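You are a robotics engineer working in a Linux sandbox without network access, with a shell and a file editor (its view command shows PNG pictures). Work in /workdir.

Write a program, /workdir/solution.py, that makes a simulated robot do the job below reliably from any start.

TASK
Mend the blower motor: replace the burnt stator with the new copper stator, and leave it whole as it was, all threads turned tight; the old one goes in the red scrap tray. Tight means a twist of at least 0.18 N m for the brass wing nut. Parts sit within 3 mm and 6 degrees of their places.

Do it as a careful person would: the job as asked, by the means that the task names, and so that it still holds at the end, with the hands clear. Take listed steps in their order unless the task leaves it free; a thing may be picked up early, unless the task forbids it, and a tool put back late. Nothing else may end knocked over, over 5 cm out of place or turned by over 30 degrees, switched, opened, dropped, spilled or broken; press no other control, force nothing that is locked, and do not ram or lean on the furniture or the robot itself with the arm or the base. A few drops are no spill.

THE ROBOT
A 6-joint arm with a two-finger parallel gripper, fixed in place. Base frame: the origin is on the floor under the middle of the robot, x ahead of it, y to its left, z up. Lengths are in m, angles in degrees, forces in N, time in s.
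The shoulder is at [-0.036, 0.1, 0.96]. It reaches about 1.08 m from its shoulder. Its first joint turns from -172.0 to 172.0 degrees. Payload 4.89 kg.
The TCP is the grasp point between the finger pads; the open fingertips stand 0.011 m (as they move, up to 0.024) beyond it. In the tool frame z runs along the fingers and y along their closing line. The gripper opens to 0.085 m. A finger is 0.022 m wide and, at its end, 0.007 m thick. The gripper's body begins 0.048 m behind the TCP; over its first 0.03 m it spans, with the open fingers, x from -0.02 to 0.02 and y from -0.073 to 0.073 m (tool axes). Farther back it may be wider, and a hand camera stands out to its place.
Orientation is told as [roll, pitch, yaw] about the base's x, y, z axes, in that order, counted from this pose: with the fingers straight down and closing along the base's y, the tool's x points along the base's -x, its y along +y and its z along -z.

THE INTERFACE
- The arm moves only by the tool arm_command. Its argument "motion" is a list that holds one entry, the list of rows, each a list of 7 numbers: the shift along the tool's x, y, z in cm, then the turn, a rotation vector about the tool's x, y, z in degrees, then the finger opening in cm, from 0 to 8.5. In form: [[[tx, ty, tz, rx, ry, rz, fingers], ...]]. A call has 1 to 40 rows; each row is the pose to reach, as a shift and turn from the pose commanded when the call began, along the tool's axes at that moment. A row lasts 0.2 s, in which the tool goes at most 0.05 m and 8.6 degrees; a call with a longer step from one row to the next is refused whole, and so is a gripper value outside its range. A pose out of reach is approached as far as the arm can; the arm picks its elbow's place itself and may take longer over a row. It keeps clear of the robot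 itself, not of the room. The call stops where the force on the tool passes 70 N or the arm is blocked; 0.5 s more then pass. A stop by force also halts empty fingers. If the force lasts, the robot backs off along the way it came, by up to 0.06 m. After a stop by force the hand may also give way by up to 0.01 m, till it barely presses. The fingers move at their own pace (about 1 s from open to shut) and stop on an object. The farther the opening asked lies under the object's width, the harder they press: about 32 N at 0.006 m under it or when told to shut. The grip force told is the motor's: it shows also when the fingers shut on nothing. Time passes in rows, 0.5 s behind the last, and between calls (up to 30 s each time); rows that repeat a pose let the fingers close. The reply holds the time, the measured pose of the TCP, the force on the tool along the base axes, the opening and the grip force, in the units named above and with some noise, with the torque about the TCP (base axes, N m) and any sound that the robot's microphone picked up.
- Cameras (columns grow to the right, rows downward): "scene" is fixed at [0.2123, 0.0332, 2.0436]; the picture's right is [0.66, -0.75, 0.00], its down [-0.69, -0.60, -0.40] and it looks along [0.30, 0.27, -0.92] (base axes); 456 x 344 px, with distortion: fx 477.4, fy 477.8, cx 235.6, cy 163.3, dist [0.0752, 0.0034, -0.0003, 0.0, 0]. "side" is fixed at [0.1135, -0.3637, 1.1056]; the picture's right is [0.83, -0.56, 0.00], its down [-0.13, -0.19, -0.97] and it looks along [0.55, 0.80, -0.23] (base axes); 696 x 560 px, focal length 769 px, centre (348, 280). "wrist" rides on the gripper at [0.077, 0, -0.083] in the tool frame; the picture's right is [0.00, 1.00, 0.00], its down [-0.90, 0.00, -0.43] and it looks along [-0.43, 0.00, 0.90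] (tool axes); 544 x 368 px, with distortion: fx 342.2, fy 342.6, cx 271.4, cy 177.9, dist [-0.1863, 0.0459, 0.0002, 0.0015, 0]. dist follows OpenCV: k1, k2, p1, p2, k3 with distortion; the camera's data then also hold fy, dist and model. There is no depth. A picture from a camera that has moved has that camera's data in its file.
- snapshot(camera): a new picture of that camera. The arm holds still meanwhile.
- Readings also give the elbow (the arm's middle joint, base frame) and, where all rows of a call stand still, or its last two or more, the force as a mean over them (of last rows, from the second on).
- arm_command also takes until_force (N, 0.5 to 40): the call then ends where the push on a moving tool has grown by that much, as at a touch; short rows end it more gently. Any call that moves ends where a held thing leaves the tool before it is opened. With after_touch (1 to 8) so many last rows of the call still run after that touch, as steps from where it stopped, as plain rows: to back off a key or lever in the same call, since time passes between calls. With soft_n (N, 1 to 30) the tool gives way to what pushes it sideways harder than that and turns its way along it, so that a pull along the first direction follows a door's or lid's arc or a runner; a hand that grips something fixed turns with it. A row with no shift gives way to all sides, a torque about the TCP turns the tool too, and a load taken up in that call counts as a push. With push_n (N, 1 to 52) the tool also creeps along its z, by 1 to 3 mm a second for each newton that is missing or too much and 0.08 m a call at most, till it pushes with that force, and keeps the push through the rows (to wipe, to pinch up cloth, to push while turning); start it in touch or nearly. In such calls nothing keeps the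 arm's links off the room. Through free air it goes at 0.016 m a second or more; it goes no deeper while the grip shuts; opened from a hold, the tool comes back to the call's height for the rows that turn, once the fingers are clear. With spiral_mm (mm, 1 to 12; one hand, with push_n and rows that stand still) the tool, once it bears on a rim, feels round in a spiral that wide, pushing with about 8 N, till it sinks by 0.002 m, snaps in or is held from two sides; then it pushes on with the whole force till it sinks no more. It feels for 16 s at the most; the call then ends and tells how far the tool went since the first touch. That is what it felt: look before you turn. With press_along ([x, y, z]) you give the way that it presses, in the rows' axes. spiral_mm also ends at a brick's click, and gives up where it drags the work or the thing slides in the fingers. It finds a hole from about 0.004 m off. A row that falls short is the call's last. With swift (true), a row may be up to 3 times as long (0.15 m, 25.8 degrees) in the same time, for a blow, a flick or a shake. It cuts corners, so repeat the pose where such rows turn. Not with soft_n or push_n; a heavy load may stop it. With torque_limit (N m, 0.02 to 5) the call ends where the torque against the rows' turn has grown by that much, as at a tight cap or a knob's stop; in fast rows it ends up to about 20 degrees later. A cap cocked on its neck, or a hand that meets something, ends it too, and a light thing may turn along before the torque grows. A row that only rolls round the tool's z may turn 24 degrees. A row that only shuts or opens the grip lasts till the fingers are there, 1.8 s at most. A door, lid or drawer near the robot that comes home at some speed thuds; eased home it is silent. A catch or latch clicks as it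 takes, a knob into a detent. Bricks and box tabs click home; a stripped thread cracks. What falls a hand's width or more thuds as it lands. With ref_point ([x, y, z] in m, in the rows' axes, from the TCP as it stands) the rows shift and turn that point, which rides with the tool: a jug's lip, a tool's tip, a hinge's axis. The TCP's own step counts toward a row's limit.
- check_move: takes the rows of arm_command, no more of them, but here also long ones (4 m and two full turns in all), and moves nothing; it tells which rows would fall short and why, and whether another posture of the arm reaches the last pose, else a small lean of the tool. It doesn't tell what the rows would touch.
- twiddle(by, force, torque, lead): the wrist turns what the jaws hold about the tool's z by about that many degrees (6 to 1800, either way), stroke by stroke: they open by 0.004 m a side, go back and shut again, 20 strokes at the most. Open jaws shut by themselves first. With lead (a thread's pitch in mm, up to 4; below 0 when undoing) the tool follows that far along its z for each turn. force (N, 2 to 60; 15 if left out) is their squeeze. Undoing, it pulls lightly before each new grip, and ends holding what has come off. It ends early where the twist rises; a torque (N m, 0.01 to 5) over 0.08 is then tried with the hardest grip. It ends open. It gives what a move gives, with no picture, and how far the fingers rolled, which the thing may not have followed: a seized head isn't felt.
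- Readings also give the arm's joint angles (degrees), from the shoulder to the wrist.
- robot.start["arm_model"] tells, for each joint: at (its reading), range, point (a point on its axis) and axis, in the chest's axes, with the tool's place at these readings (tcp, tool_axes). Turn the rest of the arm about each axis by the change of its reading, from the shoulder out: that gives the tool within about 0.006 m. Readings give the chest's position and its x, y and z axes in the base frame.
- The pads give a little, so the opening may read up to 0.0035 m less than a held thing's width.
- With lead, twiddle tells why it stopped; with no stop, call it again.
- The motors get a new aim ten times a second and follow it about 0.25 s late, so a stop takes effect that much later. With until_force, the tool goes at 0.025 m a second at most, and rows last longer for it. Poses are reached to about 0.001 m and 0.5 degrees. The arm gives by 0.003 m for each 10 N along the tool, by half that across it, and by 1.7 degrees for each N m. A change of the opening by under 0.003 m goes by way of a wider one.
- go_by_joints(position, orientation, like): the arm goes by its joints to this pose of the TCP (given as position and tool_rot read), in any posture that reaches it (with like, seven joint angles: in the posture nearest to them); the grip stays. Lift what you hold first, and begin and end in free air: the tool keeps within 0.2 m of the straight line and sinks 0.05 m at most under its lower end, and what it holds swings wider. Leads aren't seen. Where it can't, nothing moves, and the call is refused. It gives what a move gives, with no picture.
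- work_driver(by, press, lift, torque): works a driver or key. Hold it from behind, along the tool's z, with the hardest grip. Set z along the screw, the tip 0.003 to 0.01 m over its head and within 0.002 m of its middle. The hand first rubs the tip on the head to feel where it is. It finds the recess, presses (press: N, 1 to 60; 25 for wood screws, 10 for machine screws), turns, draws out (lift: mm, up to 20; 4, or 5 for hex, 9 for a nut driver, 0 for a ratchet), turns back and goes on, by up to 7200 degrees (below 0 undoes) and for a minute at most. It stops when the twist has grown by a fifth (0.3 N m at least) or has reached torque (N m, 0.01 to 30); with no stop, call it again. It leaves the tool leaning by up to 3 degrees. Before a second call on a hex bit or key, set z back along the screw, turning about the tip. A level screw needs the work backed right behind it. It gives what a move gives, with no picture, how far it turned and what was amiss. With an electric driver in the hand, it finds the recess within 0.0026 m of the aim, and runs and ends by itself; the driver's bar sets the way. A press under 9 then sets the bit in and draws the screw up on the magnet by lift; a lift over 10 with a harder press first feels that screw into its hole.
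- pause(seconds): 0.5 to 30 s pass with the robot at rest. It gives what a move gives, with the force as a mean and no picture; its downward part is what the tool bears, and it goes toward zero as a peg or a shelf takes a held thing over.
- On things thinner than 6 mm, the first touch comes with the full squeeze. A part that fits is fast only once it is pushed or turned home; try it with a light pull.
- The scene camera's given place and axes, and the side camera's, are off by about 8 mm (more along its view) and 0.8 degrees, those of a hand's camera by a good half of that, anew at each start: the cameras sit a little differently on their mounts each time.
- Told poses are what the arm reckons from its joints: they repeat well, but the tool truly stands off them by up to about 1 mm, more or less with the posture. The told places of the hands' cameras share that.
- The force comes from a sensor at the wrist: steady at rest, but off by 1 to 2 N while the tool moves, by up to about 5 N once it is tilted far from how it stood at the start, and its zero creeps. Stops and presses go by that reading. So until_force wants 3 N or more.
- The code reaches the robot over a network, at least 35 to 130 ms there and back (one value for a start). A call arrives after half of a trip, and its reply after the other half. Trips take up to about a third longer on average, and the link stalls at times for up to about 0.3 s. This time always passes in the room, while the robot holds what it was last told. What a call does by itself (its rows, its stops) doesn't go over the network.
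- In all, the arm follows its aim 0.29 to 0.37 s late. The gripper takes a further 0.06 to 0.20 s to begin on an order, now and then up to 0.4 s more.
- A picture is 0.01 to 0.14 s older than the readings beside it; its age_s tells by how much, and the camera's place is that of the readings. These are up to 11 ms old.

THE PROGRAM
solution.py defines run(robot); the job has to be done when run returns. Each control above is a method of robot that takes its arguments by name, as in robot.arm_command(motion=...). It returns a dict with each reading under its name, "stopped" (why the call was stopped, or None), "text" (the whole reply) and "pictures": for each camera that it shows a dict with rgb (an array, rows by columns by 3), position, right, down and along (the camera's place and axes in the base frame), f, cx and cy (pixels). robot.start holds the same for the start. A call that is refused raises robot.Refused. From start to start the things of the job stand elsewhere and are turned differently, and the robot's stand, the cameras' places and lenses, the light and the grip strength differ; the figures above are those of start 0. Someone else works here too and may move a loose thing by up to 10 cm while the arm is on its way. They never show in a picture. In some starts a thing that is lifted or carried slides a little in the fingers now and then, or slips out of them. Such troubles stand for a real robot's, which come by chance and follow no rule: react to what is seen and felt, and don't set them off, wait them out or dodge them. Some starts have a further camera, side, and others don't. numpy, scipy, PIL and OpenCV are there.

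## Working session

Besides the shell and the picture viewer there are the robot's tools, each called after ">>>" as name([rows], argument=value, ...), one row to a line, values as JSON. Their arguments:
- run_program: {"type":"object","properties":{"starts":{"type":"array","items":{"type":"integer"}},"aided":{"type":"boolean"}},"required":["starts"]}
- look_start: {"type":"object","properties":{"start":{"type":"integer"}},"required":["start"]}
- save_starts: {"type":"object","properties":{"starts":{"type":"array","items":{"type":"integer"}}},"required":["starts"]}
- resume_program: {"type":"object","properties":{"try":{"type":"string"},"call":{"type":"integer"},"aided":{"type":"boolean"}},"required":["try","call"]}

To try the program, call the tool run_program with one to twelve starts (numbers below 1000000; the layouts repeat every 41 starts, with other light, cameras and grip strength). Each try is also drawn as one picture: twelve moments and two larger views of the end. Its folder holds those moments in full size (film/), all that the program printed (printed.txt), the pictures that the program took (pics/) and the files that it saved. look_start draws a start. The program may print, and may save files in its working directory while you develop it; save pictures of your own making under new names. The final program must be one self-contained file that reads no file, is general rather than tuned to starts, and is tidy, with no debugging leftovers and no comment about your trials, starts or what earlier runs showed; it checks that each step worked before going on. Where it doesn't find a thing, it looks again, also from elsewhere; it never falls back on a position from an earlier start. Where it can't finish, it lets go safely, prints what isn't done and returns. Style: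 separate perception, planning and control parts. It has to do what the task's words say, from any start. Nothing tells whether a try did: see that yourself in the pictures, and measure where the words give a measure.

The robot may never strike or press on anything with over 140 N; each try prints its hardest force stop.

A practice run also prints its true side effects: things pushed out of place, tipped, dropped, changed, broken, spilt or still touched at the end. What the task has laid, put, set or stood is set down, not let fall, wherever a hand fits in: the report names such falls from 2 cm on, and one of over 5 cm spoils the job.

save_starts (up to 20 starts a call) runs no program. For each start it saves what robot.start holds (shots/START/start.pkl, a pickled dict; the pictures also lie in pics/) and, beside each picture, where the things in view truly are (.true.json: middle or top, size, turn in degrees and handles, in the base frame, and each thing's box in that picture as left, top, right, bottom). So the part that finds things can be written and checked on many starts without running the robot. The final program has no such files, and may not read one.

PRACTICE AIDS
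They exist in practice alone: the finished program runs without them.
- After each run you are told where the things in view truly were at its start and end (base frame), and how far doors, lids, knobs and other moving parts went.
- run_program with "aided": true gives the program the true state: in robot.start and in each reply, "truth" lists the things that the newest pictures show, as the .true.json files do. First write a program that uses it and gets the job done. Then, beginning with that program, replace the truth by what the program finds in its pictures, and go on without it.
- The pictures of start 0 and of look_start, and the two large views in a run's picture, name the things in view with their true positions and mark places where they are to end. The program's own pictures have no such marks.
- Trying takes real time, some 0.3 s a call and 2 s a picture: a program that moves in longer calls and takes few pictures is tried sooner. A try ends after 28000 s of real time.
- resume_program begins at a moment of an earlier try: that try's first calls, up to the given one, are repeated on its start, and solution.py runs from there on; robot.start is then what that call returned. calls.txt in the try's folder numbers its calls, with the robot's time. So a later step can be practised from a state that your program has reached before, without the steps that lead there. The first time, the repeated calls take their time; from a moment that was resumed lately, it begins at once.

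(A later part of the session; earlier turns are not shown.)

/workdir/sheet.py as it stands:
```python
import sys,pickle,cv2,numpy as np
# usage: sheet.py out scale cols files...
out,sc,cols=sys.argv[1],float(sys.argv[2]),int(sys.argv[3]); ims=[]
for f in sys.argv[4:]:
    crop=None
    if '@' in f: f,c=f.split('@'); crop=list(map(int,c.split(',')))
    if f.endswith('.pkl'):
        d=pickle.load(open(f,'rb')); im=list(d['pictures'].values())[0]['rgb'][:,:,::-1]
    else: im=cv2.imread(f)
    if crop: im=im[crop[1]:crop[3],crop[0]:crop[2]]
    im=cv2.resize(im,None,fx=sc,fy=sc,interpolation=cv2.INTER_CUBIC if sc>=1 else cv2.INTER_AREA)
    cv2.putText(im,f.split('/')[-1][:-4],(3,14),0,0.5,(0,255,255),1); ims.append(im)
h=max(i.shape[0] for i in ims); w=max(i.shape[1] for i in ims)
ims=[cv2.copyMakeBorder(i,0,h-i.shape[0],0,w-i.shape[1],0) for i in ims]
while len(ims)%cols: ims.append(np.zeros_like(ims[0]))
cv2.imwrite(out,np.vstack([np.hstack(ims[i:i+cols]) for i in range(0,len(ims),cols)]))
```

```bash
cd /workdir; head -20 $(ls -d runs/*/ | tail -1)printed.txt
```

```text
[0.68  0.383 0.92 ] [0, 0, 0] 1 {} err [ 0.1 -0.4  0.2] [0. 0. 0.] [0.5, 0.0, 0.2] [-0.03, 0.1, -0.01]
[0.68  0.383 0.92 ] [0, 0, 0] 1 {} err [-0.2 -0.2  0.5] [0. 0. 0.] [0.7, -0.4, -0.2] [0.02, 0.13, -0.01]
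[0.68  0.383 0.92 ] [0, 0, 0] 5 {} err [-0.2 -0.2  0.5] [0. 0. 0.] [0.7, -0.3, -0.1] [0.02, 0.14, -0.02]
[0.6803 0.383  0.92  ] [0, 0, 0] 1 {} err [-0.5 -0.2  0.5] [0. 0. 0.] [0.7, -0.8, 0.2] [0.08, 0.13, -0.03]
[0.6806 0.383  0.92  ] [0, 0, 0] 1 {} err [-0.2  0.5  0.4] [0.  0.  0.1] [0.4, -0.8, 0.7] [0.09, 0.08, 0.0]
[0.6806 0.3835 0.92  ] [0, 0, 0] 1 {} err [-0.2  0.   0.4] [0.  0.  0.1] [0.5, -0.5, 0.5] [0.06, 0.1, 0.0]
[0.6816 0.3835 0.92  ] [0, 0, 0] 1 {} err [ 0.5 -0.1  0.5] [0.  0.  0.1] [0.3, -0.3, 0.6] [0.01, 0.06, 0.0]
[0.6816 0.3855 0.92  ] [0, 0, 0] 1 {} err [-0.3  0.1  0.4] [0.  0.  0.1] [0.5, -0.1, 0.0] [0.0, 0.08, -0.01]
[0.6816 0.3855 0.915 ] [0, 0, 0] 1 {} err [-0.3  0.2  0.1] [0.  0.  0.1] [0.6, -1.1, 0.5] [0.13, 0.12, 0.0]
[0.6816 0.3855 0.91  ] [0, 0, 0] 1 {} err [-0.4  0.2  0.1] [0.  0.  0.1] [0.3, -0.6, 0.3] [0.08, 0.08, 0.0]
[0.6816 0.3855 0.89  ] [0, 0, 0] 1 {} err [-0.3  0.1  0.5] [0.  0.  0.1] [0.4, -0.7, 0.5] [0.07, 0.06, 0.0]
[0.68  0.383 0.92 ] [0, 0, 0] 1 {} err [-0.6 -0.2 -0.5] [0.  0.  0.1] [0.4, -0.7, -0.4] [0.05, 0.07, -0.01]
[0.68  0.383 0.89 ] [0, 0, 0] 1 {} err [-0.4 -0.1 -0.3] [0.  0.  0.1] [0.8, -0.4, 0.3] [0.02, 0.16, 0.02]
[0.68  0.383 0.92 ] [0, 0, 0] 1 {} err [-0.3 -0.2  0.1] [0.  0.  0.1] [0.8, -0.2, -0.1] [-0.01, 0.13, 0.01]
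[0.68  0.383 0.89 ] [0, 0, 0] 1 {} err [-0.1  0.  -0.1] [0.  0.  0.1] [-0.1, -0.5, 0.0] [0.04, 0.01, 0.0]
[0.68  0.383 0.92 ] [0, 0, 0] 0 {} err [-0.1 -0.2  0.2] [ 0.  -0.1  0.1] [0.2, -0.4, -0.4] [0.03, 0.06, -0.01]
[0.68  0.383 0.92 ] [0, 0, 0] 0 {} err [ 0.  -0.2  0.2] [0.  0.  0.1] [0.9, -0.5, -0.5] [0.05, 0.14, -0.01]
[0.68  0.383 0.89 ] [0, 0, 0] 1 {'until_force': 5} err [ 0.2 -0.2  0. ] [0.  0.  0.1] [0.4, -1.3, 0.2] [0.14, 0.08, 0.01]
[0.68  0.383 0.92 ] [0, 0, 0] 1 {'until_force': 5} err [ 0.1 -0.2  0.3] [0.  0.  0.1] [0.6, -0.6, 0.0] [0.06, 0.11, -0.01]
[0.68  0.383 0.92 ] [0, 0, 45] 1 {} err [ 0.1 -0.3  0.2] [0.1 0.  0.1] [-0.5, -0.8, -1.0] [0.1, -0.05, 0.0]
```

```bash
cd /workdir; cat > lib0.py <<'E'
import numpy as np, cv2, pickle, math
from scipy.spatial.transform import Rotation as Rot
R0=np.diag([-1.,1.,-1.])
def rot_of(rpy): return Rot.from_euler('xyz',rpy,degrees=True).as_matrix()@R0
def rpy_of(R): return Rot.from_matrix(R@R0).as_euler('xyz',degrees=True)
def tr(l,name):
    return [(t['centre'],t.get('yaw'),t.get('tilt')) for t in l.get('truth',[]) if name in t['name'] and 'centre' in t]
class Arm:
    def __init__(s,robot,grip=None):
        s.r=robot; s.last=robot.start
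        if 'position' not in s.last: s.last=robot.pause(seconds=0.5)
        s.grip=min(8.5,s.last['width']*100) if grip is None else grip; s.sync()
    def sync(s): s.P=s.p; s.Rc=s.R; s.yaw=s.last['tool_rot'][2]
    @property
    def p(s): return np.array(s.last['position'])
    @property
    def R(s): return rot_of(s.last['tool_rot'])
    def rep(s,tag='',name=None):
        l=s.last
        print(tag,'t',l['time_s'],'p',l['position'],'r',l['tool_rot'],'F',l['wrist_force'],'T',l['torque'],'w',l['width'],'ff',l['finger_force'],l['stopped'] or '', tr(l,name) if name else '')
    def extra(s):
        print('  >>',[x for x in s.last['text'].split('\n') if x.split(':')[0] not in ('time_s','position','tool_rot','wrist_force','torque','width','finger_force','joint angles','elbow','chest position','chest axes',"joints allow a turn about the tool's z of")])
    def cmd(s,rows,**k):
        s.last=s.r.arm_command(motion=[[list(map(float,r)) for r in rows]],**k); s.grip=rows[-1][6]
        r=np.array(rows[-1],float); s.P=s.P+s.Rc@r[:3]/100; s.Rc=s.Rc@Rot.from_rotvec(r[3:6],degrees=True).as_matrix()
        if s.last['stopped'] or 'push_n' in k or 'soft_n' in k:
            s.P=s.p; s.Rc=s.R
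        return s.last
    def move(s,p=None,yaw=None,grip=None,step=0.04,astep=8,hold=0,pitch=0,**k):
        p=s.P if p is None else np.array(p,float); yaw=s.yaw if yaw is None else yaw
        g=s.grip if grip is None else grip
        d=s.Rc.T@(p-s.P); Rn=Rot.from_euler('z',yaw,degrees=True).as_matrix()@rot_of([0,pitch,0])
        Rm=Rot.from_euler('z',s.yaw-yaw,degrees=True).as_matrix()@Rn
        tilt=Rot.from_matrix(s.Rc.T@Rm).as_rotvec(degrees=True)
        n=max(1,int(math.ceil(max(np.linalg.norm(d)/step,(abs(yaw-s.yaw)+np.linalg.norm(tilt))/astep))))
        rows=[]
        for i in range(1,n+1):
            Ri=Rot.from_euler('z',(yaw-s.yaw)*i/n,degrees=True).as_matrix()@s.Rc@Rot.from_rotvec(tilt*i/n,degrees=True).as_matrix()
            rows.append(list(d*100*i/n)+list(Rot.from_matrix(s.Rc.T@Ri).as_rotvec(degrees=True))+[g])
        rows+= [rows[-1]]*hold
        s.yaw=yaw
        return s.cmd(rows,**k)
    def g(s,w): return s.cmd([[0,0,0,0,0,0,w]])
    def z(s,z,**k): return s.move([s.P[0],s.P[1],z],**k)
    def snap(s,cam,name):
        r=s.r.snapshot(camera=cam); r["arm"]={k:v for k,v in s.last.items() if k!="pictures"}
        pickle.dump(r,open(f'{name}.pkl','wb'))
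        return r
E
cat > ex4.py <<'E'
def run(robot):
    a=Arm(robot)
    n=np.array([0.68,0.383])
    a.move([0.68,0.43,0.95],0); 
    for i,(p,y,pt) in enumerate([((0.68,0.43,0.91),0,0),((0.68,0.43,0.91),90,0),((0.68,0.43,0.91),180,0),((0.68,0.43,0.96),90,0),((0.68,0.43,0.91),-90,0),((0.72,0.43,0.92),0,25),((0.62,0.43,0.90),0,-20)]):
        a.move(p,y,pitch=pt,hold=1); a.snap('wrist',f'cal{i}')
    a.move([*n,0.90],-90,grip=2.0,hold=2); a.snap('wrist','b')
    z=0.8625
    for i in range(12):
        a.z(z); a.g(0); a.rep('shut','nut')
        a.move([*n,z+0.0006],90,astep=20); a.rep('turn'); a.extra()
        z+=0.0006
        a.z(z+0.003,hold=2); a.rep('pull','nut')
        if a.last['wrist_force'][2]>-2.5: break
        a.z(z); a.g(2.0); a.z(z+0.015); a.move(None,-90,astep=20)
    a.z(0.9); a.rep('up','nut'); a.snap('wrist','c'); a.snap('side','c2')
E
cat lib0.py ex4.py > solution.py
```

```text
(no output)
```

>>> run_program(starts=[0], aided=true)

```text
start 0: the program ran to its end; ended at 181 s after 116 calls; force stops 0; side effects: none; picture: runs/008_start0/film.png
truly, at the start (base frame, m): new copper stator middle [0.73, 0.301, 0.754], turned -39.0 degrees; motor rotor middle [0.68, 0.43, 0.818], turned -90.0 degrees; motor end shield middle [0.68, 0.43, 0.821], turned -90.0 degrees; brass wing nut middle [0.68, 0.477, 0.837], turned -90.0 degrees; brass wing nut middle [0.68, 0.383, 0.837], turned -90.0 degrees; burnt stator middle [0.68, 0.43, 0.797], turned -90.0 degrees; motor scrap top [0.59, 0.155, 0.739], turned -94.0 degrees
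truly, at the end (base frame, m): new copper stator middle [0.73, 0.301, 0.754], turned -39.0 degrees; motor rotor middle [0.68, 0.43, 0.818], turned -90.0 degrees; motor end shield middle [0.68, 0.43, 0.822], turned -90.0 degrees; brass wing nut middle [0.68, 0.477, 0.837], turned -90.0 degrees; brass wing nut middle [0.68, 0.383, 0.842], turned -90.0 degrees; burnt stator middle [0.68, 0.43, 0.797], turned -90.0 degrees; motor scrap top [0.59, 0.155, 0.739], turned -94.0 degrees; blower motor leaflet middle [0.938, 0.429, 0.868], turned -92.0 degrees; rotor block middle [0.765, 0.595, 0.747], turned -90.0 degrees; red scrap tray middle [0.59, 0.155, 0.749], turned -94.0 degrees
p [0.6797, 0.3832, 0.8674] r [0.1, 0.1, 90.0] F [0.4, -0.9, 0.3] T [0.14, 0.14, -0.02] w 0.0032 ff 28.0  
  >> []
pull t 124.0 p [0.6798, 0.3832, 0.8674] r [0.2, 0.0, 89.9] F [1.3, -0.8, -7.9] T [0.1, 0.17, -0.01] w 0.0032 ff 27.5  [([0.68, 0.477, 0.837], -90.0, 0), ([0.68, 0.383, 0.841], -90.0, 0)]
shut t 132.2 p [0.6799, 0.3831, 0.8674] r [-0.2, 0.0, -90.0] F [1.0, -0.8, 0.2] T [0.09, 0.22, -0.02] w 0.0032 ff 27.5  [([0.68, 0.477, 0.837], -90.0, 0), ([0.68, 0.383, 0.841], -90.0, 0)]
turn t 134.9 p [0.6798, 0.3827, 0.8678] r [0.0, 0.0, 89.8] F [0.5, -0.6, -0.2] T [0.08, 0.05, -0.05] w 0.0032 ff 27.1  
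  >> []
pull t 136.2 p [0.6798, 0.3827, 0.8678] r [0.1, 0.0, 89.9] F [0.3, -0.5, -8.1] T [0.05, 0.03, -0.03] w 0.0032 ff 27.8  [([0.68, 0.477, 0.837], -90.0, 0), ([0.68, 0.383, 0.841], 90.0, 0)]
shut t 144.2 p [0.68, 0.3826, 0.8681] r [-0.2, -0.1, -90.1] F [0.0, -0.7, 1.1] T [0.08, -0.01, -0.03] w 0.0032 ff 27.6  [([0.68, 0.477, 0.837], -90.0, 0), ([0.68, 0.383, 0.841], 90.0, 0)]
turn t 146.9 p [0.68, 0.3831, 0.8685] r [0.1, -0.1, 89.9] F [-0.3, -1.4, 0.5] T [0.22, 0.04, -0.02] w 0.0032 ff 27.9  
  >> []
pull t 148.2 p [0.68, 0.3831, 0.8685] r [0.2, -0.1, 89.9] F [0.4, -1.4, -8.1] T [0.2, 0.06, -0.01] w 0.0032 ff 26.9  [([0.68, 0.477, 0.837], -90.0, 0), ([0.68, 0.383, 0.841], -90.0, 0)]
shut t 156.3 p [0.6799, 0.3828, 0.8685] r [-0.1, -0.2, -90.2] F [0.5, -0.5, 0.2] T [0.08, 0.04, -0.01] w 0.0032 ff 27.6  [([0.68, 0.477, 0.837], -90.0, 0), ([0.68, 0.383, 0.841], -90.0, 0)]
turn t 159.0 p [0.6799, 0.3826, 0.8689] r [0.0, -0.2, 90.0] F [1.3, -0.6, 0.2] T [0.1, 0.18, -0.03] w 0.0032 ff 27.4  
  >> []
pull t 160.3 p [0.6799, 0.3826, 0.8689] r [0.1, -0.2, 90.0] F [1.1, -0.6, -8.3] T [0.11, 0.15, -0.01] w 0.0032 ff 27.2  [([0.68, 0.477, 0.837], -90.0, 0), ([0.68, 0.383, 0.842], 90.0, 0)]
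shut t 168.4 p [0.68, 0.3827, 0.8689] r [0.1, -0.1, -90.0] F [-0.4, -0.7, 0.5] T [0.08, 0.07, -0.04] w 0.0032 ff 27.7  [([0.68, 0.477, 0.837], -90.0, 0), ([0.68, 0.383, 0.842], 90.0, 0)]
turn t 172.0 p [0.6801, 0.383, 0.8693] r [0.2, -0.1, 89.8] F [-0.2, -0.9, -0.5] T [0.12, 0.05, 0.0] w 0.0032 ff 27.9  
  >> []
pull t 173.3 p [0.6801, 0.383, 0.8693] r [0.2, -0.1, 89.8] F [0.0, -1.2, -9.1] T [0.14, 0.05, -0.02] w 0.0032 ff 27.4  [([0.68, 0.477, 0.837], -90.0, 0), ([0.68, 0.383, 0.842], -90.0, 0)]
up t 181.2 p [0.6798, 0.3827, 0.9006] r [0.0, -0.2, -90.0] F [0.4, -0.5, -1.3] T [0.02, 0.08, -0.01] w 0.0201 ff 0.1  [([0.68, 0.477, 0.837], -90.0, 0), ([0.68, 0.383, 0.842], -90.0, 0)]
```

```bash
cd /workdir; cat $(ls -d runs/*/ | tail -1)printed.txt | sed 's/(\[0.68, 0.477, 0.837\], -90.0, 0), //' | head -30
```

```text
shut t 32.3 p [0.6799, 0.3829, 0.8622] r [0.0, 0.1, -90.2] F [0.3, -0.2, 0.9] T [0.01, 0.08, 0.0] w 0.0041 ff 31.2  [([0.68, 0.383, 0.837], -90.0, 0)]
turn t 35.0 p [0.6799, 0.3829, 0.8637] r [0.1, 0.1, 90.1] F [0.6, -1.1, 0.6] T [0.09, 0.1, -0.04] w 0.0032 ff 27.3  
  >> []
pull t 36.4 p [0.6799, 0.3829, 0.8637] r [0.1, 0.1, 90.0] F [0.5, -0.9, -5.4] T [0.11, 0.08, -0.03] w 0.0032 ff 27.7  [([0.68, 0.383, 0.838], 90.0, 0)]
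shut t 44.6 p [0.68, 0.3829, 0.8634] r [-0.2, 0.0, -89.9] F [0.6, -0.3, 0.8] T [0.05, 0.08, 0.01] w 0.0032 ff 27.7  [([0.68, 0.383, 0.838], 90.0, 0)]
turn t 47.3 p [0.6801, 0.3829, 0.8637] r [0.2, 0.0, 89.9] F [-0.2, -0.3, 0.4] T [0.03, -0.01, -0.03] w 0.0032 ff 28.0  
  >> []
pull t 48.6 p [0.6801, 0.3829, 0.8638] r [0.2, 0.0, 89.8] F [0.4, -0.3, -8.6] T [0.04, 0.04, -0.03] w 0.0032 ff 27.9  [([0.68, 0.383, 0.838], -90.0, 0)]
shut t 56.9 p [0.6799, 0.3827, 0.864] r [-0.1, -0.1, -89.9] F [0.3, -0.9, 0.3] T [0.13, 0.07, 0.0] w 0.0032 ff 28.0  [([0.68, 0.383, 0.838], -90.0, 0)]
turn t 59.6 p [0.6798, 0.3828, 0.8644] r [-0.1, 0.0, 90.0] F [0.9, -0.2, 0.6] T [0.19, 0.22, -0.02] w 0.0032 ff 27.6  
  >> []
pull t 61.0 p [0.6799, 0.3829, 0.8644] r [-0.1, 0.1, 89.9] F [0.8, -1.1, -8.0] T [0.17, 0.13, 0.0] w 0.0032 ff 27.8  [([0.68, 0.383, 0.839], 90.0, 0)]
shut t 69.0 p [0.6798, 0.383, 0.864] r [0.2, 0.0, -89.9] F [-0.4, -0.8, -0.5] T [0.11, 0.1, 0.0] w 0.0032 ff 27.3  [([0.68, 0.383, 0.839], 90.0, 0)]
turn t 72.7 p [0.68, 0.383, 0.8644] r [0.2, 0.0, 90.0] F [0.1, -0.8, 0.6] T [0.11, 0.08, -0.01] w 0.0032 ff 27.3  
  >> []
pull t 74.0 p [0.68, 0.383, 0.8644] r [0.3, 0.0, 89.9] F [0.2, -1.0, -7.9] T [0.11, 0.04, -0.02] w 0.0032 ff 27.3  [([0.68, 0.383, 0.839], -90.0, 0)]
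shut t 83.5 p [0.6801, 0.3828, 0.8652] r [-0.2, -0.1, -90.0] F [0.3, -1.1, 0.5] T [0.13, 0.05, -0.02] w 0.0032 ff 27.1  [([0.68, 0.383, 0.839], -90.0, 0)]
turn t 86.2 p [0.68, 0.3829, 0.8656] r [0.1, -0.2, 89.9] F [0.0, -0.7, 0.1] T [0.09, 0.08, -0.05] w 0.0032 ff 27.1  
  >> []
pull t 87.5 p [0.68, 0.3829, 0.8656] r [0.1, -0.2, 89.8] F [0.0, -0.7, -8.4] T [0.08, 0.02, -0.03] w 0.0032 ff 27.3  [([0.68, 0.383, 0.839], 90.0, 0)]
shut t 95.6 p [0.6799, 0.3827, 0.8655] r [0.2, 0.0, -89.9] F [-0.3, -0.6, 0.6] T [0.05, 0.06, -0.01] w 0.0032 ff 27.1  [([0.68, 0.383, 0.839], 90.0, 0)]
turn t 98.3 p [0.6801, 0.3831, 0.8659] r [0.3, 0.0, 89.9] F [0.8, -0.1, 1.0] T [0.03, 0.14, -0.04] w 0.0032 ff 27.3  
  >> []
pull t 99.6 p [0.6801, 0.3831, 0.8659] r [0.3, 0.0, 89.8] F [1.0, -0.1, -7.6] T [0.01, 0.13, -0.03] w 0.0032 ff 27.1  [([0.68, 0.383, 0.84], -90.0, 0)]
shut t 107.7 p [0.6801, 0.3831, 0.8662] r [-0.3, 0.1, -90.0] F [-0.2, -0.3, 0.9] T [0.04, 0.09, -0.01] w 0.0032 ff 27.1  [([0.68, 0.383, 0.84], -90.0, 0)]
turn t 110.4 p [0.68, 0.3826, 0.8665] r [0.0, 0.0, 89.9] F [0.4, -0.4, 0.5] T [0.02, 0.04, -0.05] w 0.0032 ff 27.0  
  >> []
pull t 111.7 p [0.6799, 0.3825, 0.8668] r [0.1, 0.0, 89.8] F [0.6, -0.6, -8.1] T [0.04, 0.06, -0.03] w 0.0032 ff 27.9  [([0.68, 0.383, 0.84], 90.0, 0)]
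shut t 119.9 p [0.6797, 0.3825, 0.8668] r [0.1, 0.2, -89.8] F [0.5, -0.3, 0.6] T [0.04, 0.11, -0.01] w 0.0032 ff 27.3  [([0.68, 0.383, 0.84], 90.0, 0)]
turn t 122.7 p [0.6797, 0.3832, 0.8674] r [0.1, 0.1, 90.0] F [0.4, -0.9, 0.3] T [0.14, 0.14, -0.02] w 0.0032 ff 28.0  
```

```bash
cd /workdir; cat > ex5.py <<'E'
def run(robot):
    a=Arm(robot,2.0)
    n=np.array([0.68,0.383])
    a.move([*n,0.89],-90)
    z=0.8625+12*0.0004
    for i in range(12,40):
        a.z(z); a.g(0)
        z+=0.0004
        a.move([*n,z],90,astep=20)
        a.z(z+0.002,hold=2); l=a.last; print(i+1,l['position'],l['wrist_force'],l['width'],tr(l,'nut')[1])
        if a.last['wrist_force'][2]>-2.5: break
        a.z(z); a.g(2.0); a.z(z+0.015); a.move(None,-90,astep=20)
    a.snap('wrist','b')
    a.z(0.9); a.rep('up','nut'); a.snap('wrist','c'); a.snap('side','c2')
E
cat lib0.py ex5.py > solution.py
```

```text
(no output)
```

>>> resume_program(try="runs/008_start0", call=114, aided=true)

```text
start 0: the program ran to its end; ended at 190 s after 9 calls; force stops 0; side effects: motor nut is still touched; picture: runs/009_start0/film.png
truly, at the start (base frame, m): new copper stator middle [0.73, 0.301, 0.754], turned -39.0 degrees; motor rotor middle [0.68, 0.43, 0.818], turned -90.0 degrees; motor end shield middle [0.68, 0.43, 0.821], turned -90.0 degrees; brass wing nut middle [0.68, 0.477, 0.837], turned -90.0 degrees; brass wing nut middle [0.68, 0.383, 0.837], turned -90.0 degrees; burnt stator middle [0.68, 0.43, 0.797], turned -90.0 degrees; motor scrap top [0.59, 0.155, 0.739], turned -94.0 degrees
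truly, at the end (base frame, m): new copper stator middle [0.73, 0.301, 0.754], turned -39.0 degrees; motor rotor middle [0.68, 0.43, 0.818], turned -90.0 degrees; motor end shield middle [0.68, 0.43, 0.822], turned -90.0 degrees; brass wing nut middle [0.68, 0.477, 0.837], turned -90.0 degrees; brass wing nut middle [0.68, 0.383, 0.874], turned 90.0 degrees; burnt stator middle [0.68, 0.43, 0.797], turned -90.0 degrees; motor scrap top [0.59, 0.155, 0.739], turned -94.0 degrees; blower motor leaflet middle [0.938, 0.429, 0.868], turned -92.0 degrees; rotor block middle [0.765, 0.595, 0.747], turned -90.0 degrees; red scrap tray middle [0.59, 0.155, 0.749], turned -94.0 degrees
13 [0.6798, 0.3827, 0.8697] [0.3, -0.6, -0.7] 0.0032 ([0.68, 0.383, 0.844], 90.0, 0)
up t 189.5 p [0.6803, 0.3827, 0.8996] r [0.2, 0.0, 89.9] F [0.9, -0.5, -0.9] T [0.05, 0.16, 0.0] w 0.0032 ff 27.6  [([0.68, 0.477, 0.837], -90.0, 0), ([0.68, 0.383, 0.874], 90.0, 0)]
```

```bash
cd /workdir; tail -5 runs/009_start0/calls.txt; ls runs/009_start0; cat > ex6.py <<'E'
def run(robot):
    a=Arm(robot,0)
    n=np.array([0.68,0.383])
    a.move([*n,0.88],90)
    for off in [(0,0),(0.001,0),(0.002,0),(0.003,0),(0,0.0015),(0,0.004)]:
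        a.move([*(n+off),0.875],90,hold=1)
        a.z(0.862,until_force=4); a.rep(f'touch{off}'); print('    ',tr(a.last,'nut')[1]); 
        if off==(0,0): a.extra()
        a.z(0.878); 
    a.move([*n,0.875],90,hold=1)
    a.z(0.862,until_force=4); a.rep('touch')
    a.cmd([[0,0,0,0,0,15*i,0] for i in range(1,13)],push_n=4); a.yaw=-90; a.rep('turn'); a.extra(); print('    ',tr(a.last,'nut')[1])
    a.z(a.P[2]+0.003,hold=2); a.rep('pull'); print('    ',tr(a.last,'nut')[1])
E
cat lib0.py ex6.py > solution.py
```

```text
119 188.5 s arm_command
120 188.6 s snapshot
121 189.5 s arm_command
122 189.6 s snapshot
123 189.6 s snapshot
b.pkl
c.pkl
c2.pkl
calls.txt
film
film.png
pics
printed.txt
solution.py
```

>>> resume_program(try="runs/009_start0", call=121, aided=true)

```text
start 0: the program ran to its end; ended at 216 s after 23 calls; force stops 0; side effects: motor nut is still touched; picture: runs/010_start0/film.png
truly, at the start (base frame, m): new copper stator middle [0.73, 0.301, 0.754], turned -39.0 degrees; motor rotor middle [0.68, 0.43, 0.818], turned -90.0 degrees; motor end shield middle [0.68, 0.43, 0.821], turned -90.0 degrees; brass wing nut middle [0.68, 0.477, 0.837], turned -90.0 degrees; brass wing nut middle [0.68, 0.383, 0.837], turned -90.0 degrees; burnt stator middle [0.68, 0.43, 0.797], turned -90.0 degrees; motor scrap top [0.59, 0.155, 0.739], turned -94.0 degrees
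truly, at the end (base frame, m): new copper stator middle [0.73, 0.301, 0.754], turned -39.0 degrees; motor rotor middle [0.68, 0.43, 0.818], turned -90.0 degrees; motor end shield middle [0.68, 0.43, 0.822], turned -90.0 degrees; brass wing nut middle [0.68, 0.477, 0.837], turned -90.0 degrees; brass wing nut middle [0.68, 0.383, 0.842], turned -90.0 degrees; burnt stator middle [0.68, 0.43, 0.797], turned -90.0 degrees; motor scrap top [0.59, 0.155, 0.739], turned -94.0 degrees; rotor block middle [0.765, 0.595, 0.747], turned -90.0 degrees; blower motor leaflet middle [0.938, 0.429, 0.868], turned -92.0 degrees; red scrap tray middle [0.59, 0.155, 0.749], turned -94.0 degrees; green plug middle [0.677, -0.039, 0.741], turned -90.0 degrees
e force on the tool changed by as much as was asked; the commanded pose now lies on the row's line, as far along as the tool got 
     ([0.68, 0.383, 0.842], 90.0, 0)
  >> ["stopped in row 1: the force on the tool changed by as much as was asked; the commanded pose now lies on the row's line, as far along as the tool got"]
touch(0.001, 0) t 196.0 p [0.6806, 0.3833, 0.8723] r [0.2, 0.1, 90.4] F [-1.4, -2.0, -0.1] T [0.22, -0.1, -0.02] w 0.0032 ff 27.6 stopped in row 1: the force on the tool changed by as much as was asked; the commanded pose now lies on the row's line, as far along as the tool got 
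     ([0.681, 0.383, 0.847], 90.0, 0)
touch(0.002, 0) t 199.0 p [0.6826, 0.3835, 0.8745] r [0.1, 0.0, 89.9] F [0.6, -0.5, 0.7] T [0.07, 0.08, -0.01] w 0.0032 ff 27.0 stopped in row 1: the force on the tool changed by as much as was asked; the commanded pose now lies on the row's line, as far along as the tool got 
     ([0.683, 0.383, 0.849], 90.0, 1)
touch(0.003, 0) t 202.1 p [0.6832, 0.3829, 0.8746] r [-0.4, 0.0, 89.9] F [0.3, -0.7, 0.7] T [0.09, 0.04, 0.03] w 0.0032 ff 27.5 stopped in row 1: the force on the tool changed by as much as was asked; the commanded pose now lies on the row's line, as far along as the tool got 
     ([0.683, 0.383, 0.849], 90.0, 1)
touch(0, 0.0015) t 205.2 p [0.6801, 0.3835, 0.8707] r [0.3, 0.1, 89.9] F [1.0, -2.1, -1.0] T [-0.14, 0.17, -0.01] w 0.0032 ff 27.3 stopped in row 1: the force on the tool changed by as much as was asked; the commanded pose now lies on the row's line, as far along as the tool got 
     ([0.68, 0.383, 0.846], 90.0, 0)
touch(0, 0.004) t 208.4 p [0.679, 0.3877, 0.8746] r [-0.1, -0.3, 89.9] F [0.6, -0.3, 0.6] T [0.04, 0.09, -0.01] w 0.0032 ff 27.3 stopped in row 1: the force on the tool changed by as much as was asked; the commanded pose now lies on the row's line, as far along as the tool got 
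     ([0.679, 0.388, 0.85], 90.0, 0)
touch t 211.7 p [0.6799, 0.3832, 0.8674] r [0.1, 0.3, 90.3] F [0.7, -0.3, 0.7] T [0.05, 0.09, 0.0] w 0.0032 ff 27.3 stopped in row 1: the force on the tool changed by as much as was asked; the commanded pose now lies on the row's line, as far along as the tool got 
turn t 214.8 p [0.68, 0.3828, 0.8669] r [-0.2, -0.2, -89.8] F [-2.7, -3.5, 3.1] T [0.08, 0.15, 0.04] w 0.0032 ff 27.8  
  >> []
     ([0.68, 0.383, 0.842], -90.0, 0)
pull t 216.1 p [0.6799, 0.3827, 0.867] r [-0.1, -0.1, -89.8] F [-1.7, -2.7, -3.4] T [0.0, 0.08, 0.01] w 0.0032 ff 27.4  
     ([0.68, 0.383, 0.842], -90.0, 0)
```

```bash
cd /workdir; head -8 $(ls -d runs/*/ | tail -1)printed.txt
```

```text
touch(0, 0) t 192.8 p [0.6798, 0.3828, 0.8673] r [-0.2, -0.3, 89.9] F [0.4, -0.7, 0.9] T [0.04, 0.09, 0.01] w 0.0032 ff 27.2 stopped in row 1: the force on the tool changed by as much as was asked; the commanded pose now lies on the row's line, as far along as the tool got 
     ([0.68, 0.383, 0.842], 90.0, 0)
  >> ["stopped in row 1: the force on the tool changed by as much as was asked; the commanded pose now lies on the row's line, as far along as the tool got"]
touch(0.001, 0) t 196.0 p [0.6806, 0.3833, 0.8723] r [0.2, 0.1, 90.4] F [-1.4, -2.0, -0.1] T [0.22, -0.1, -0.02] w 0.0032 ff 27.6 stopped in row 1: the force on the tool changed by as much as was asked; the commanded pose now lies on the row's line, as far along as the tool got 
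     ([0.681, 0.383, 0.847], 90.0, 0)
touch(0.002, 0) t 199.0 p [0.6826, 0.3835, 0.8745] r [0.1, 0.0, 89.9] F [0.6, -0.5, 0.7] T [0.07, 0.08, -0.01] w 0.0032 ff 27.0 stopped in row 1: the force on the tool changed by as much as was asked; the commanded pose now lies on the row's line, as far along as the tool got 
     ([0.683, 0.383, 0.849], 90.0, 1)
touch(0.003, 0) t 202.1 p [0.6832, 0.3829, 0.8746] r [-0.4, 0.0, 89.9] F [0.3, -0.7, 0.7] T [0.09, 0.04, 0.03] w 0.0032 ff 27.5 stopped in row 1: the force on the tool changed by as much as was asked; the commanded pose now lies on the row's line, as far along as the tool got 
```

```bash
cd /workdir; cat > reach.py <<'E'
import pickle,json,glob
import numpy as np
for s in range(30):
    d=pickle.load(open(f'shots/{s}/start.pkl','rb'))
    th={}
    for f in glob.glob(f'shots/{s}/pics/*.true.json'):
        for t in json.load(open(f))['things']: th[t['name']]=t
    m=d['arm_model']; b=np.array(m['point'][0][:2])
    c=np.array(th['motor end shield']['centre'][:2]); y=np.radians(th['motor end shield']['yaw'])
    u=-np.array([np.cos(y),np.sin(y)]); v=np.array([u[1],-u[0]])
    st=np.array(th['new copper stator']['centre'][:2]); ty=np.array(th['motor scrap']['top'][:2])
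    L=lambda p:np.round([(p-c)@v,(p-c)@u],3)
    D=lambda p:round(float(np.linalg.norm(p-b)),3)
    print(s,b,d['chest position'][2],'motor',D(c),'nuts',D(c+.047*u),D(c-.047*u),'block',D(c+.085*v+.165*u),'stator',D(st),L(st),'tray',D(ty),L(ty),'base',L(b))
E
python3 reach.py
```

```text
0 [0.06 0.  ] 0.96 motor 0.755 nuts 0.782 0.729 block 0.923 stator 0.735 [ 0.05  -0.129] tray 0.552 [-0.09  -0.275] base [-0.62 -0.43]
1 [0.06 0.  ] 0.96 motor 0.792 nuts 0.788 0.798 block 0.877 stator 0.85 [ 0.039 -0.12 ] tray 0.728 [-0.114 -0.199] base [-0.788  0.078]
2 [0.06 0.  ] 0.96 motor 0.816 nuts 0.847 0.786 block 0.99 stator 0.654 [-0.084 -0.155] tray 0.657 [-0.008 -0.291] base [-0.62 -0.53]
3 [0.06 0.  ] 0.96 motor 0.824 nuts 0.852 0.798 block 0.993 stator 0.8 [ 0.041 -0.114] tray 0.667 [-0.035 -0.275] base [-0.67 -0.48]
4 [0.06 0.  ] 0.96 motor 0.784 nuts 0.814 0.756 block 0.956 stator 0.766 [ 0.063 -0.133] tray 0.596 [-0.057 -0.284] base [-0.62 -0.48]
5 [0.06 0.  ] 0.9602 motor 0.797 nuts 0.817 0.779 block 0.948 stator 0.799 [ 0.041 -0.112] tray 0.713 [-0.022 -0.24 ] base [-0.73 -0.32]
6 [0.06 0.  ] 0.96 motor 0.865 nuts 0.892 0.84 block 1.032 stator 0.855 [ 0.066 -0.143] tray 0.677 [-0.081 -0.256] base [-0.72 -0.48]
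7 [0.06 0.  ] 0.9602 motor 0.774 nuts 0.78 0.771 block 0.889 stator 0.843 [ 0.072 -0.12 ] tray 0.714 [-0.079 -0.261] base [-0.77 -0.08]
8 [0.06 0.  ] 0.96 motor 0.884 nuts 0.918 0.851 block 1.063 stator 0.775 [-0.042 -0.113] tray 0.645 [-0.075 -0.285] base [-0.62 -0.63]
9 [0.06 0.  ] 0.9599 motor 0.784 nuts 0.814 0.756 block 0.956 stator 0.858 [ 0.096 -0.007] tray 0.58 [-0.071 -0.292] base [-0.62 -0.48]
10 [0.06 0.  ] 0.96 motor 0.849 nuts 0.882 0.818 block 1.026 stator 0.794 [ 0.028 -0.121] tray 0.617 [-0.103 -0.243] base [-0.62 -0.58]
11 [0.06 0.  ] 0.96 motor 0.884 nuts 0.918 0.851 block 1.063 stator 0.875 [ 0.081 -0.107] tray 0.762 [ 0.059 -0.284] base [-0.62 -0.63]
12 [0.06 0.  ] 0.9599 motor 0.784 nuts 0.814 0.756 block 0.956 stator 0.652 [-0.082 -0.111] tray 0.663 [ 0.015 -0.29 ] base [-0.62 -0.48]
13 [0.06 0.  ] 0.96 motor 0.839 nuts 0.864 0.816 block 1.001 stator 0.852 [ 0.079 -0.134] tray 0.649 [-0.117 -0.19 ] base [-0.72 -0.43]
14 [0.06 0.  ] 0.9601 motor 0.886 nuts 0.918 0.856 block 1.061 stator 0.74 [-0.073 -0.142] tray 0.739 [ 0.008 -0.286] base [-0.67 -0.58]
15 [0.06 0.  ] 0.96 motor 0.727 nuts 0.744 0.713 block 0.871 stator 0.823 [0.091 0.029] tray 0.702 [ 0.015 -0.251] base [-0.687 -0.238]
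16 [0.06 0.  ] 0.96 motor 0.665 nuts 0.68 0.653 block 0.804 stator 0.756 [ 0.095 -0.001] tray 0.571 [-0.067 -0.196] base [-0.638 -0.188]
17 [0.06 0.  ] 0.9599 motor 0.755 nuts 0.782 0.729 block 0.923 stator 0.617 [-0.077 -0.137] tray 0.723 [ 0.057 -0.176] base [-0.62 -0.43]
18 [0.06 0.  ] 0.9599 motor 0.849 nuts 0.882 0.818 block 1.026 stator 0.774 [ 0.007 -0.127] tray 0.622 [-0.08  -0.271] base [-0.62 -0.58]
19 [0.06 0.  ] 0.96 motor 0.784 nuts 0.814 0.756 block 0.956 stator 0.696 [-0.017 -0.133] tray 0.602 [-0.051 -0.282] base [-0.62 -0.48]
20 [0.06 0.  ] 0.9599 motor 0.865 nuts 0.892 0.84 block 1.032 stator 0.712 [-0.134 -0.075] tray 0.801 [ 0.025 -0.185] base [-0.72 -0.48]
21 [0.06 0.  ] 0.9599 motor 0.886 nuts 0.918 0.856 block 1.061 stator 0.819 [ 0.018 -0.136] tray 0.721 [-0.009 -0.291] base [-0.67 -0.58]
22 [0.06 0.  ] 0.9602 motor 0.824 nuts 0.852 0.798 block 0.993 stator 0.722 [-0.035 -0.137] tray 0.686 [-0.01  -0.293] base [-0.67 -0.48]
23 [0.06 0.  ] 0.96 motor 0.816 nuts 0.847 0.786 block 0.99 stator 0.763 [ 0.04  -0.148] tray 0.684 [ 0.019 -0.287] base [-0.62 -0.53]
24 [0.06 0.  ] 0.9601 motor 0.854 nuts 0.884 0.826 block 1.026 stator 0.841 [ 0.071 -0.132] tray 0.709 [-0.069 -0.154] base [-0.67 -0.53]
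25 [0.06 0.  ] 0.96 motor 0.849 nuts 0.882 0.818 block 1.026 stator 0.815 [ 0.058 -0.128] tray 0.605 [-0.099 -0.273] base [-0.62 -0.58]
26 [0.06 0.  ] 0.96 motor 0.886 nuts 0.918 0.856 block 1.061 stator 0.763 [-0.057 -0.125] tray 0.73 [-0.004 -0.28 ] base [-0.67 -0.58]
27 [0.06 0.  ] 0.9601 motor 0.849 nuts 0.882 0.818 block 1.026 stator 0.742 [-0.035 -0.123] tray 0.625 [-0.063 -0.297] base [-0.62 -0.58]
28 [0.06 0.  ] 0.9601 motor 0.578 nuts 0.562 0.597 block 0.624 stator 0.584 [-0.099 -0.174] tray 0.748 [ 0.05  -0.251] base [-0.537  0.212]
29 [0.06 0.  ] 0.9599 motor 0.854 nuts 0.884 0.826 block 1.026 stator 0.806 [ 0.034 -0.138] tray 0.717 [ 0.001 -0.276] base [-0.67 -0.53]
```

```bash
cd /workdir; cat > ex7.py <<'E'
def stroke_rows(dz0,sign,op=3.6):
    # shut, turn 180, open, turn back
    r=[[0,0,dz0,0,0,0,0]]
    r+=[[0,0,dz0+sign*0.04*i/8,0,0,sign*22.5*i,0] for i in range(1,9)]
    r+=[r[-1]]
    r+=[r[-1][:6]+[op]]
    r+=[[0,0,dz0+sign*0.04,0,0,sign*22.5*i,op] for i in range(7,-1,-1)]
    r+=[r[-1]]
    return r
def run(robot):
    a=Arm(robot,0)
    a.move([0.58,0.50,0.90],90); a.z(0.77); a.z(0.755,until_force=3); a.rep('down','nut'); a.g(2.0); a.z(0.9); a.rep('','nut')
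    n=np.array([0.68,0.477])
    a.move([*n,0.89],-90,grip=3.6,astep=20); a.z(0.863)
    for i in range(6):
        a.cmd(stroke_rows(0,-1)+stroke_rows(-0.04,-1)); a.rep('2 strokes'); print(tr(a.last,'nut')[0])
    a.g(0); a.move([*n,a.P[2]+0.0004],90,astep=22.5); a.z(a.P[2]+0.002,hold=2); a.rep('pull')
    a.z(0.89); a.move([0.58,0.56,0.89],90); a.z(0.77); a.z(0.755,until_force=3); a.rep('down','nut'); a.g(2.0); a.z(0.9); a.rep('','nut')
    a.move([0.68,0.43,0.91],0,grip=4.5,hold=1); a.snap('wrist','a')
    a.z(0.8545,until_force=5); a.rep('at'); a.g(0); a.rep('shut'); a.snap('wrist','b')
    a.z(0.86,hold=2,step=0.003);a.rep('lift','shield')
    a.z(0.93,hold=2,step=0.01);a.rep('lift','shield'); a.snap('wrist','c'); a.snap('side','c2')
    a.move([0.62,0.65,0.93]); a.z(0.80); a.z(0.775,until_force=3); a.rep('down','shield'); a.g(4.5); a.z(0.9); a.rep('','shield')
    a.move([0.68,0.43,0.91],0,grip=8.5,hold=1); a.snap('wrist','d'); a.snap('side','d2')
    a.move([0.72,0.43,0.90],0,pitch=25,hold=1); a.snap('wrist','e')
    a.move([0.62,0.43,0.90],0,pitch=-20,hold=1); a.z(0.84,pitch=-20,hold=1); a.snap('wrist','f')
    a.move([0.62,0.43,0.92],0); print(a.last['truth'])
E
cat lib0.py ex7.py > solution.py
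```

```text
(no output)
```

>>> resume_program(try="runs/009_start0", call=121, aided=true)

```text
start 0: the program crashed; ended at 198 s after 6 calls; force stops 0; side effects: none; picture: runs/011_start0/film.png
truly, at the start (base frame, m): new copper stator middle [0.73, 0.301, 0.754], turned -39.0 degrees; motor rotor middle [0.68, 0.43, 0.818], turned -90.0 degrees; motor end shield middle [0.68, 0.43, 0.821], turned -90.0 degrees; brass wing nut middle [0.68, 0.477, 0.837], turned -90.0 degrees; brass wing nut middle [0.68, 0.383, 0.837], turned -90.0 degrees; burnt stator middle [0.68, 0.43, 0.797], turned -90.0 degrees; motor scrap top [0.59, 0.155, 0.739], turned -94.0 degrees
truly, at the end (base frame, m): new copper stator middle [0.73, 0.301, 0.754], turned -39.0 degrees; motor rotor middle [0.68, 0.43, 0.818], turned -90.0 degrees; motor end shield middle [0.68, 0.43, 0.822], turned -90.0 degrees; brass wing nut middle [0.68, 0.477, 0.837], turned -90.0 degrees; brass wing nut middle [0.581, 0.5, 0.743], turned 90.0 degrees; burnt stator middle [0.68, 0.43, 0.797], turned -90.0 degrees; motor scrap top [0.59, 0.155, 0.739], turned -94.0 degrees; rotor block middle [0.765, 0.595, 0.747], turned -90.0 degrees; blower motor leaflet middle [0.938, 0.429, 0.868], turned -92.0 degrees; red scrap tray middle [0.59, 0.155, 0.749], turned -94.0 degrees
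down t 194.4 p [0.5808, 0.4997, 0.7708] r [-0.3, -0.2, 90.3] F [0.5, -0.2, 0.8] T [0.06, 0.04, 0.01] w 0.0032 ff 27.9 stopped in row 1: the force on the tool changed by as much as was asked; the commanded pose now lies on the row's line, as far along as the tool got [([0.68, 0.477, 0.837], -90.0, 0), ([0.581, 0.5, 0.744], 90.0, 0)]
 t 198.3 p [0.5798, 0.5005, 0.9004] r [-0.1, 0.0, 90.0] F [0.9, -0.7, 0.3] T [0.08, 0.18, -0.01] w 0.0201 ff 0.1  [([0.68, 0.477, 0.837], -90.0, 0), ([0.581, 0.5, 0.743], 90.0, 0)]
Traceback (most recent call last):
  File "solution.py", line 62, in run
    a.move([*n,0.89],-90,grip=3.6,astep=20); a.z(0.863)
    ~~~~~~^^^^^^^^^^^^^^^^^^^^^^^^^^^^^^^^^
  File "solution.py", line 42, in move
    return s.cmd(rows,**k)
           ~~~~~^^^^^^^^^^
  File "solution.py", line 24, in cmd
    s.last=s.r.arm_command(motion=[[list(map(float,r)) for r in rows]],**k); s.grip=rows[-1][6]
           ~~~~~~~~~~~~~~~^^^^^^^^^^^^^^^^^^^^^^^^^^^^^^^^^^^^^^^^^^^^^^^^^
Refused: row 1 steps farther than a row can; nothing moved
```

```bash
cd /workdir; R=$(ls -d runs/*/ | tail -1); cut -c1-260 ${R}printed.txt | head -28; python3 sheet.py v/a.png 1.4 2 $R/c.pkl $R/d.pkl $R/e.pkl $R/f.pkl
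```

```text
down t 194.4 p [0.5808, 0.4997, 0.7708] r [-0.3, -0.2, 90.3] F [0.5, -0.2, 0.8] T [0.06, 0.04, 0.01] w 0.0032 ff 27.9 stopped in row 1: the force on the tool changed by as much as was asked; the commanded pose now lies on the row's line, as far along as the to
 t 198.3 p [0.5798, 0.5005, 0.9004] r [-0.1, 0.0, 90.0] F [0.9, -0.7, 0.3] T [0.08, 0.18, -0.01] w 0.0201 ff 0.1  [([0.68, 0.477, 0.837], -90.0, 0), ([0.581, 0.5, 0.743], 90.0, 0)]
Traceback (most recent call last):
  File "solution.py", line 62, in run
    a.move([*n,0.89],-90,grip=3.6,astep=20); a.z(0.863)
    ~~~~~~^^^^^^^^^^^^^^^^^^^^^^^^^^^^^^^^^
  File "solution.py", line 42, in move
    return s.cmd(rows,**k)
           ~~~~~^^^^^^^^^^
  File "solution.py", line 24, in cmd
    s.last=s.r.arm_command(motion=[[list(map(float,r)) for r in rows]],**k); s.grip=rows[-1][6]
           ~~~~~~~~~~~~~~~^^^^^^^^^^^^^^^^^^^^^^^^^^^^^^^^^^^^^^^^^^^^^^^^^
Refused: row 1 steps farther than a row can; nothing movedTraceback (most recent call last):
  File "/workdir/sheet.py", line 8, in <module>
    d=pickle.load(open(f,'rb')); im=list(d['pictures'].values())[0]['rgb'][:,:,::-1]
                  ~~~~^^^^^^^^
FileNotFoundError: [Errno 2] No such file or directory: 'runs/011_start0//c.pkl'
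```

View /workdir/v/a.png

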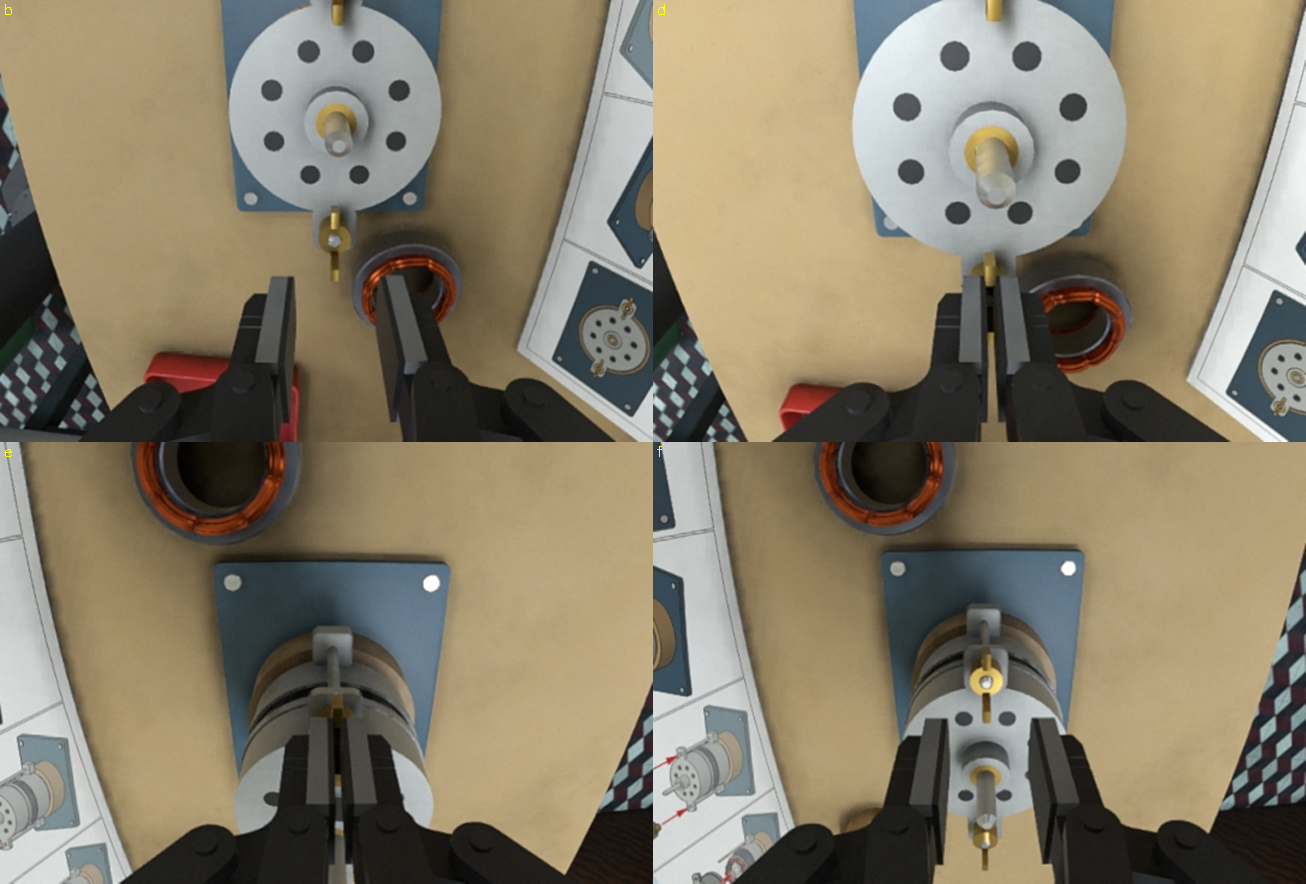

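```bash
cd /workdir; sed -i 's/a.move(\[\*n,0.89\],-90,grip=3.6,astep=20)/a.move([*n,0.89],-90,grip=3.6)/' ex7.py; sed -i "s/l\['stopped'\] or ''/(l['stopped'] or '')[:60]/" lib0.py; cat lib0.py ex7.py > solution.py
```

```text
(no output)
```

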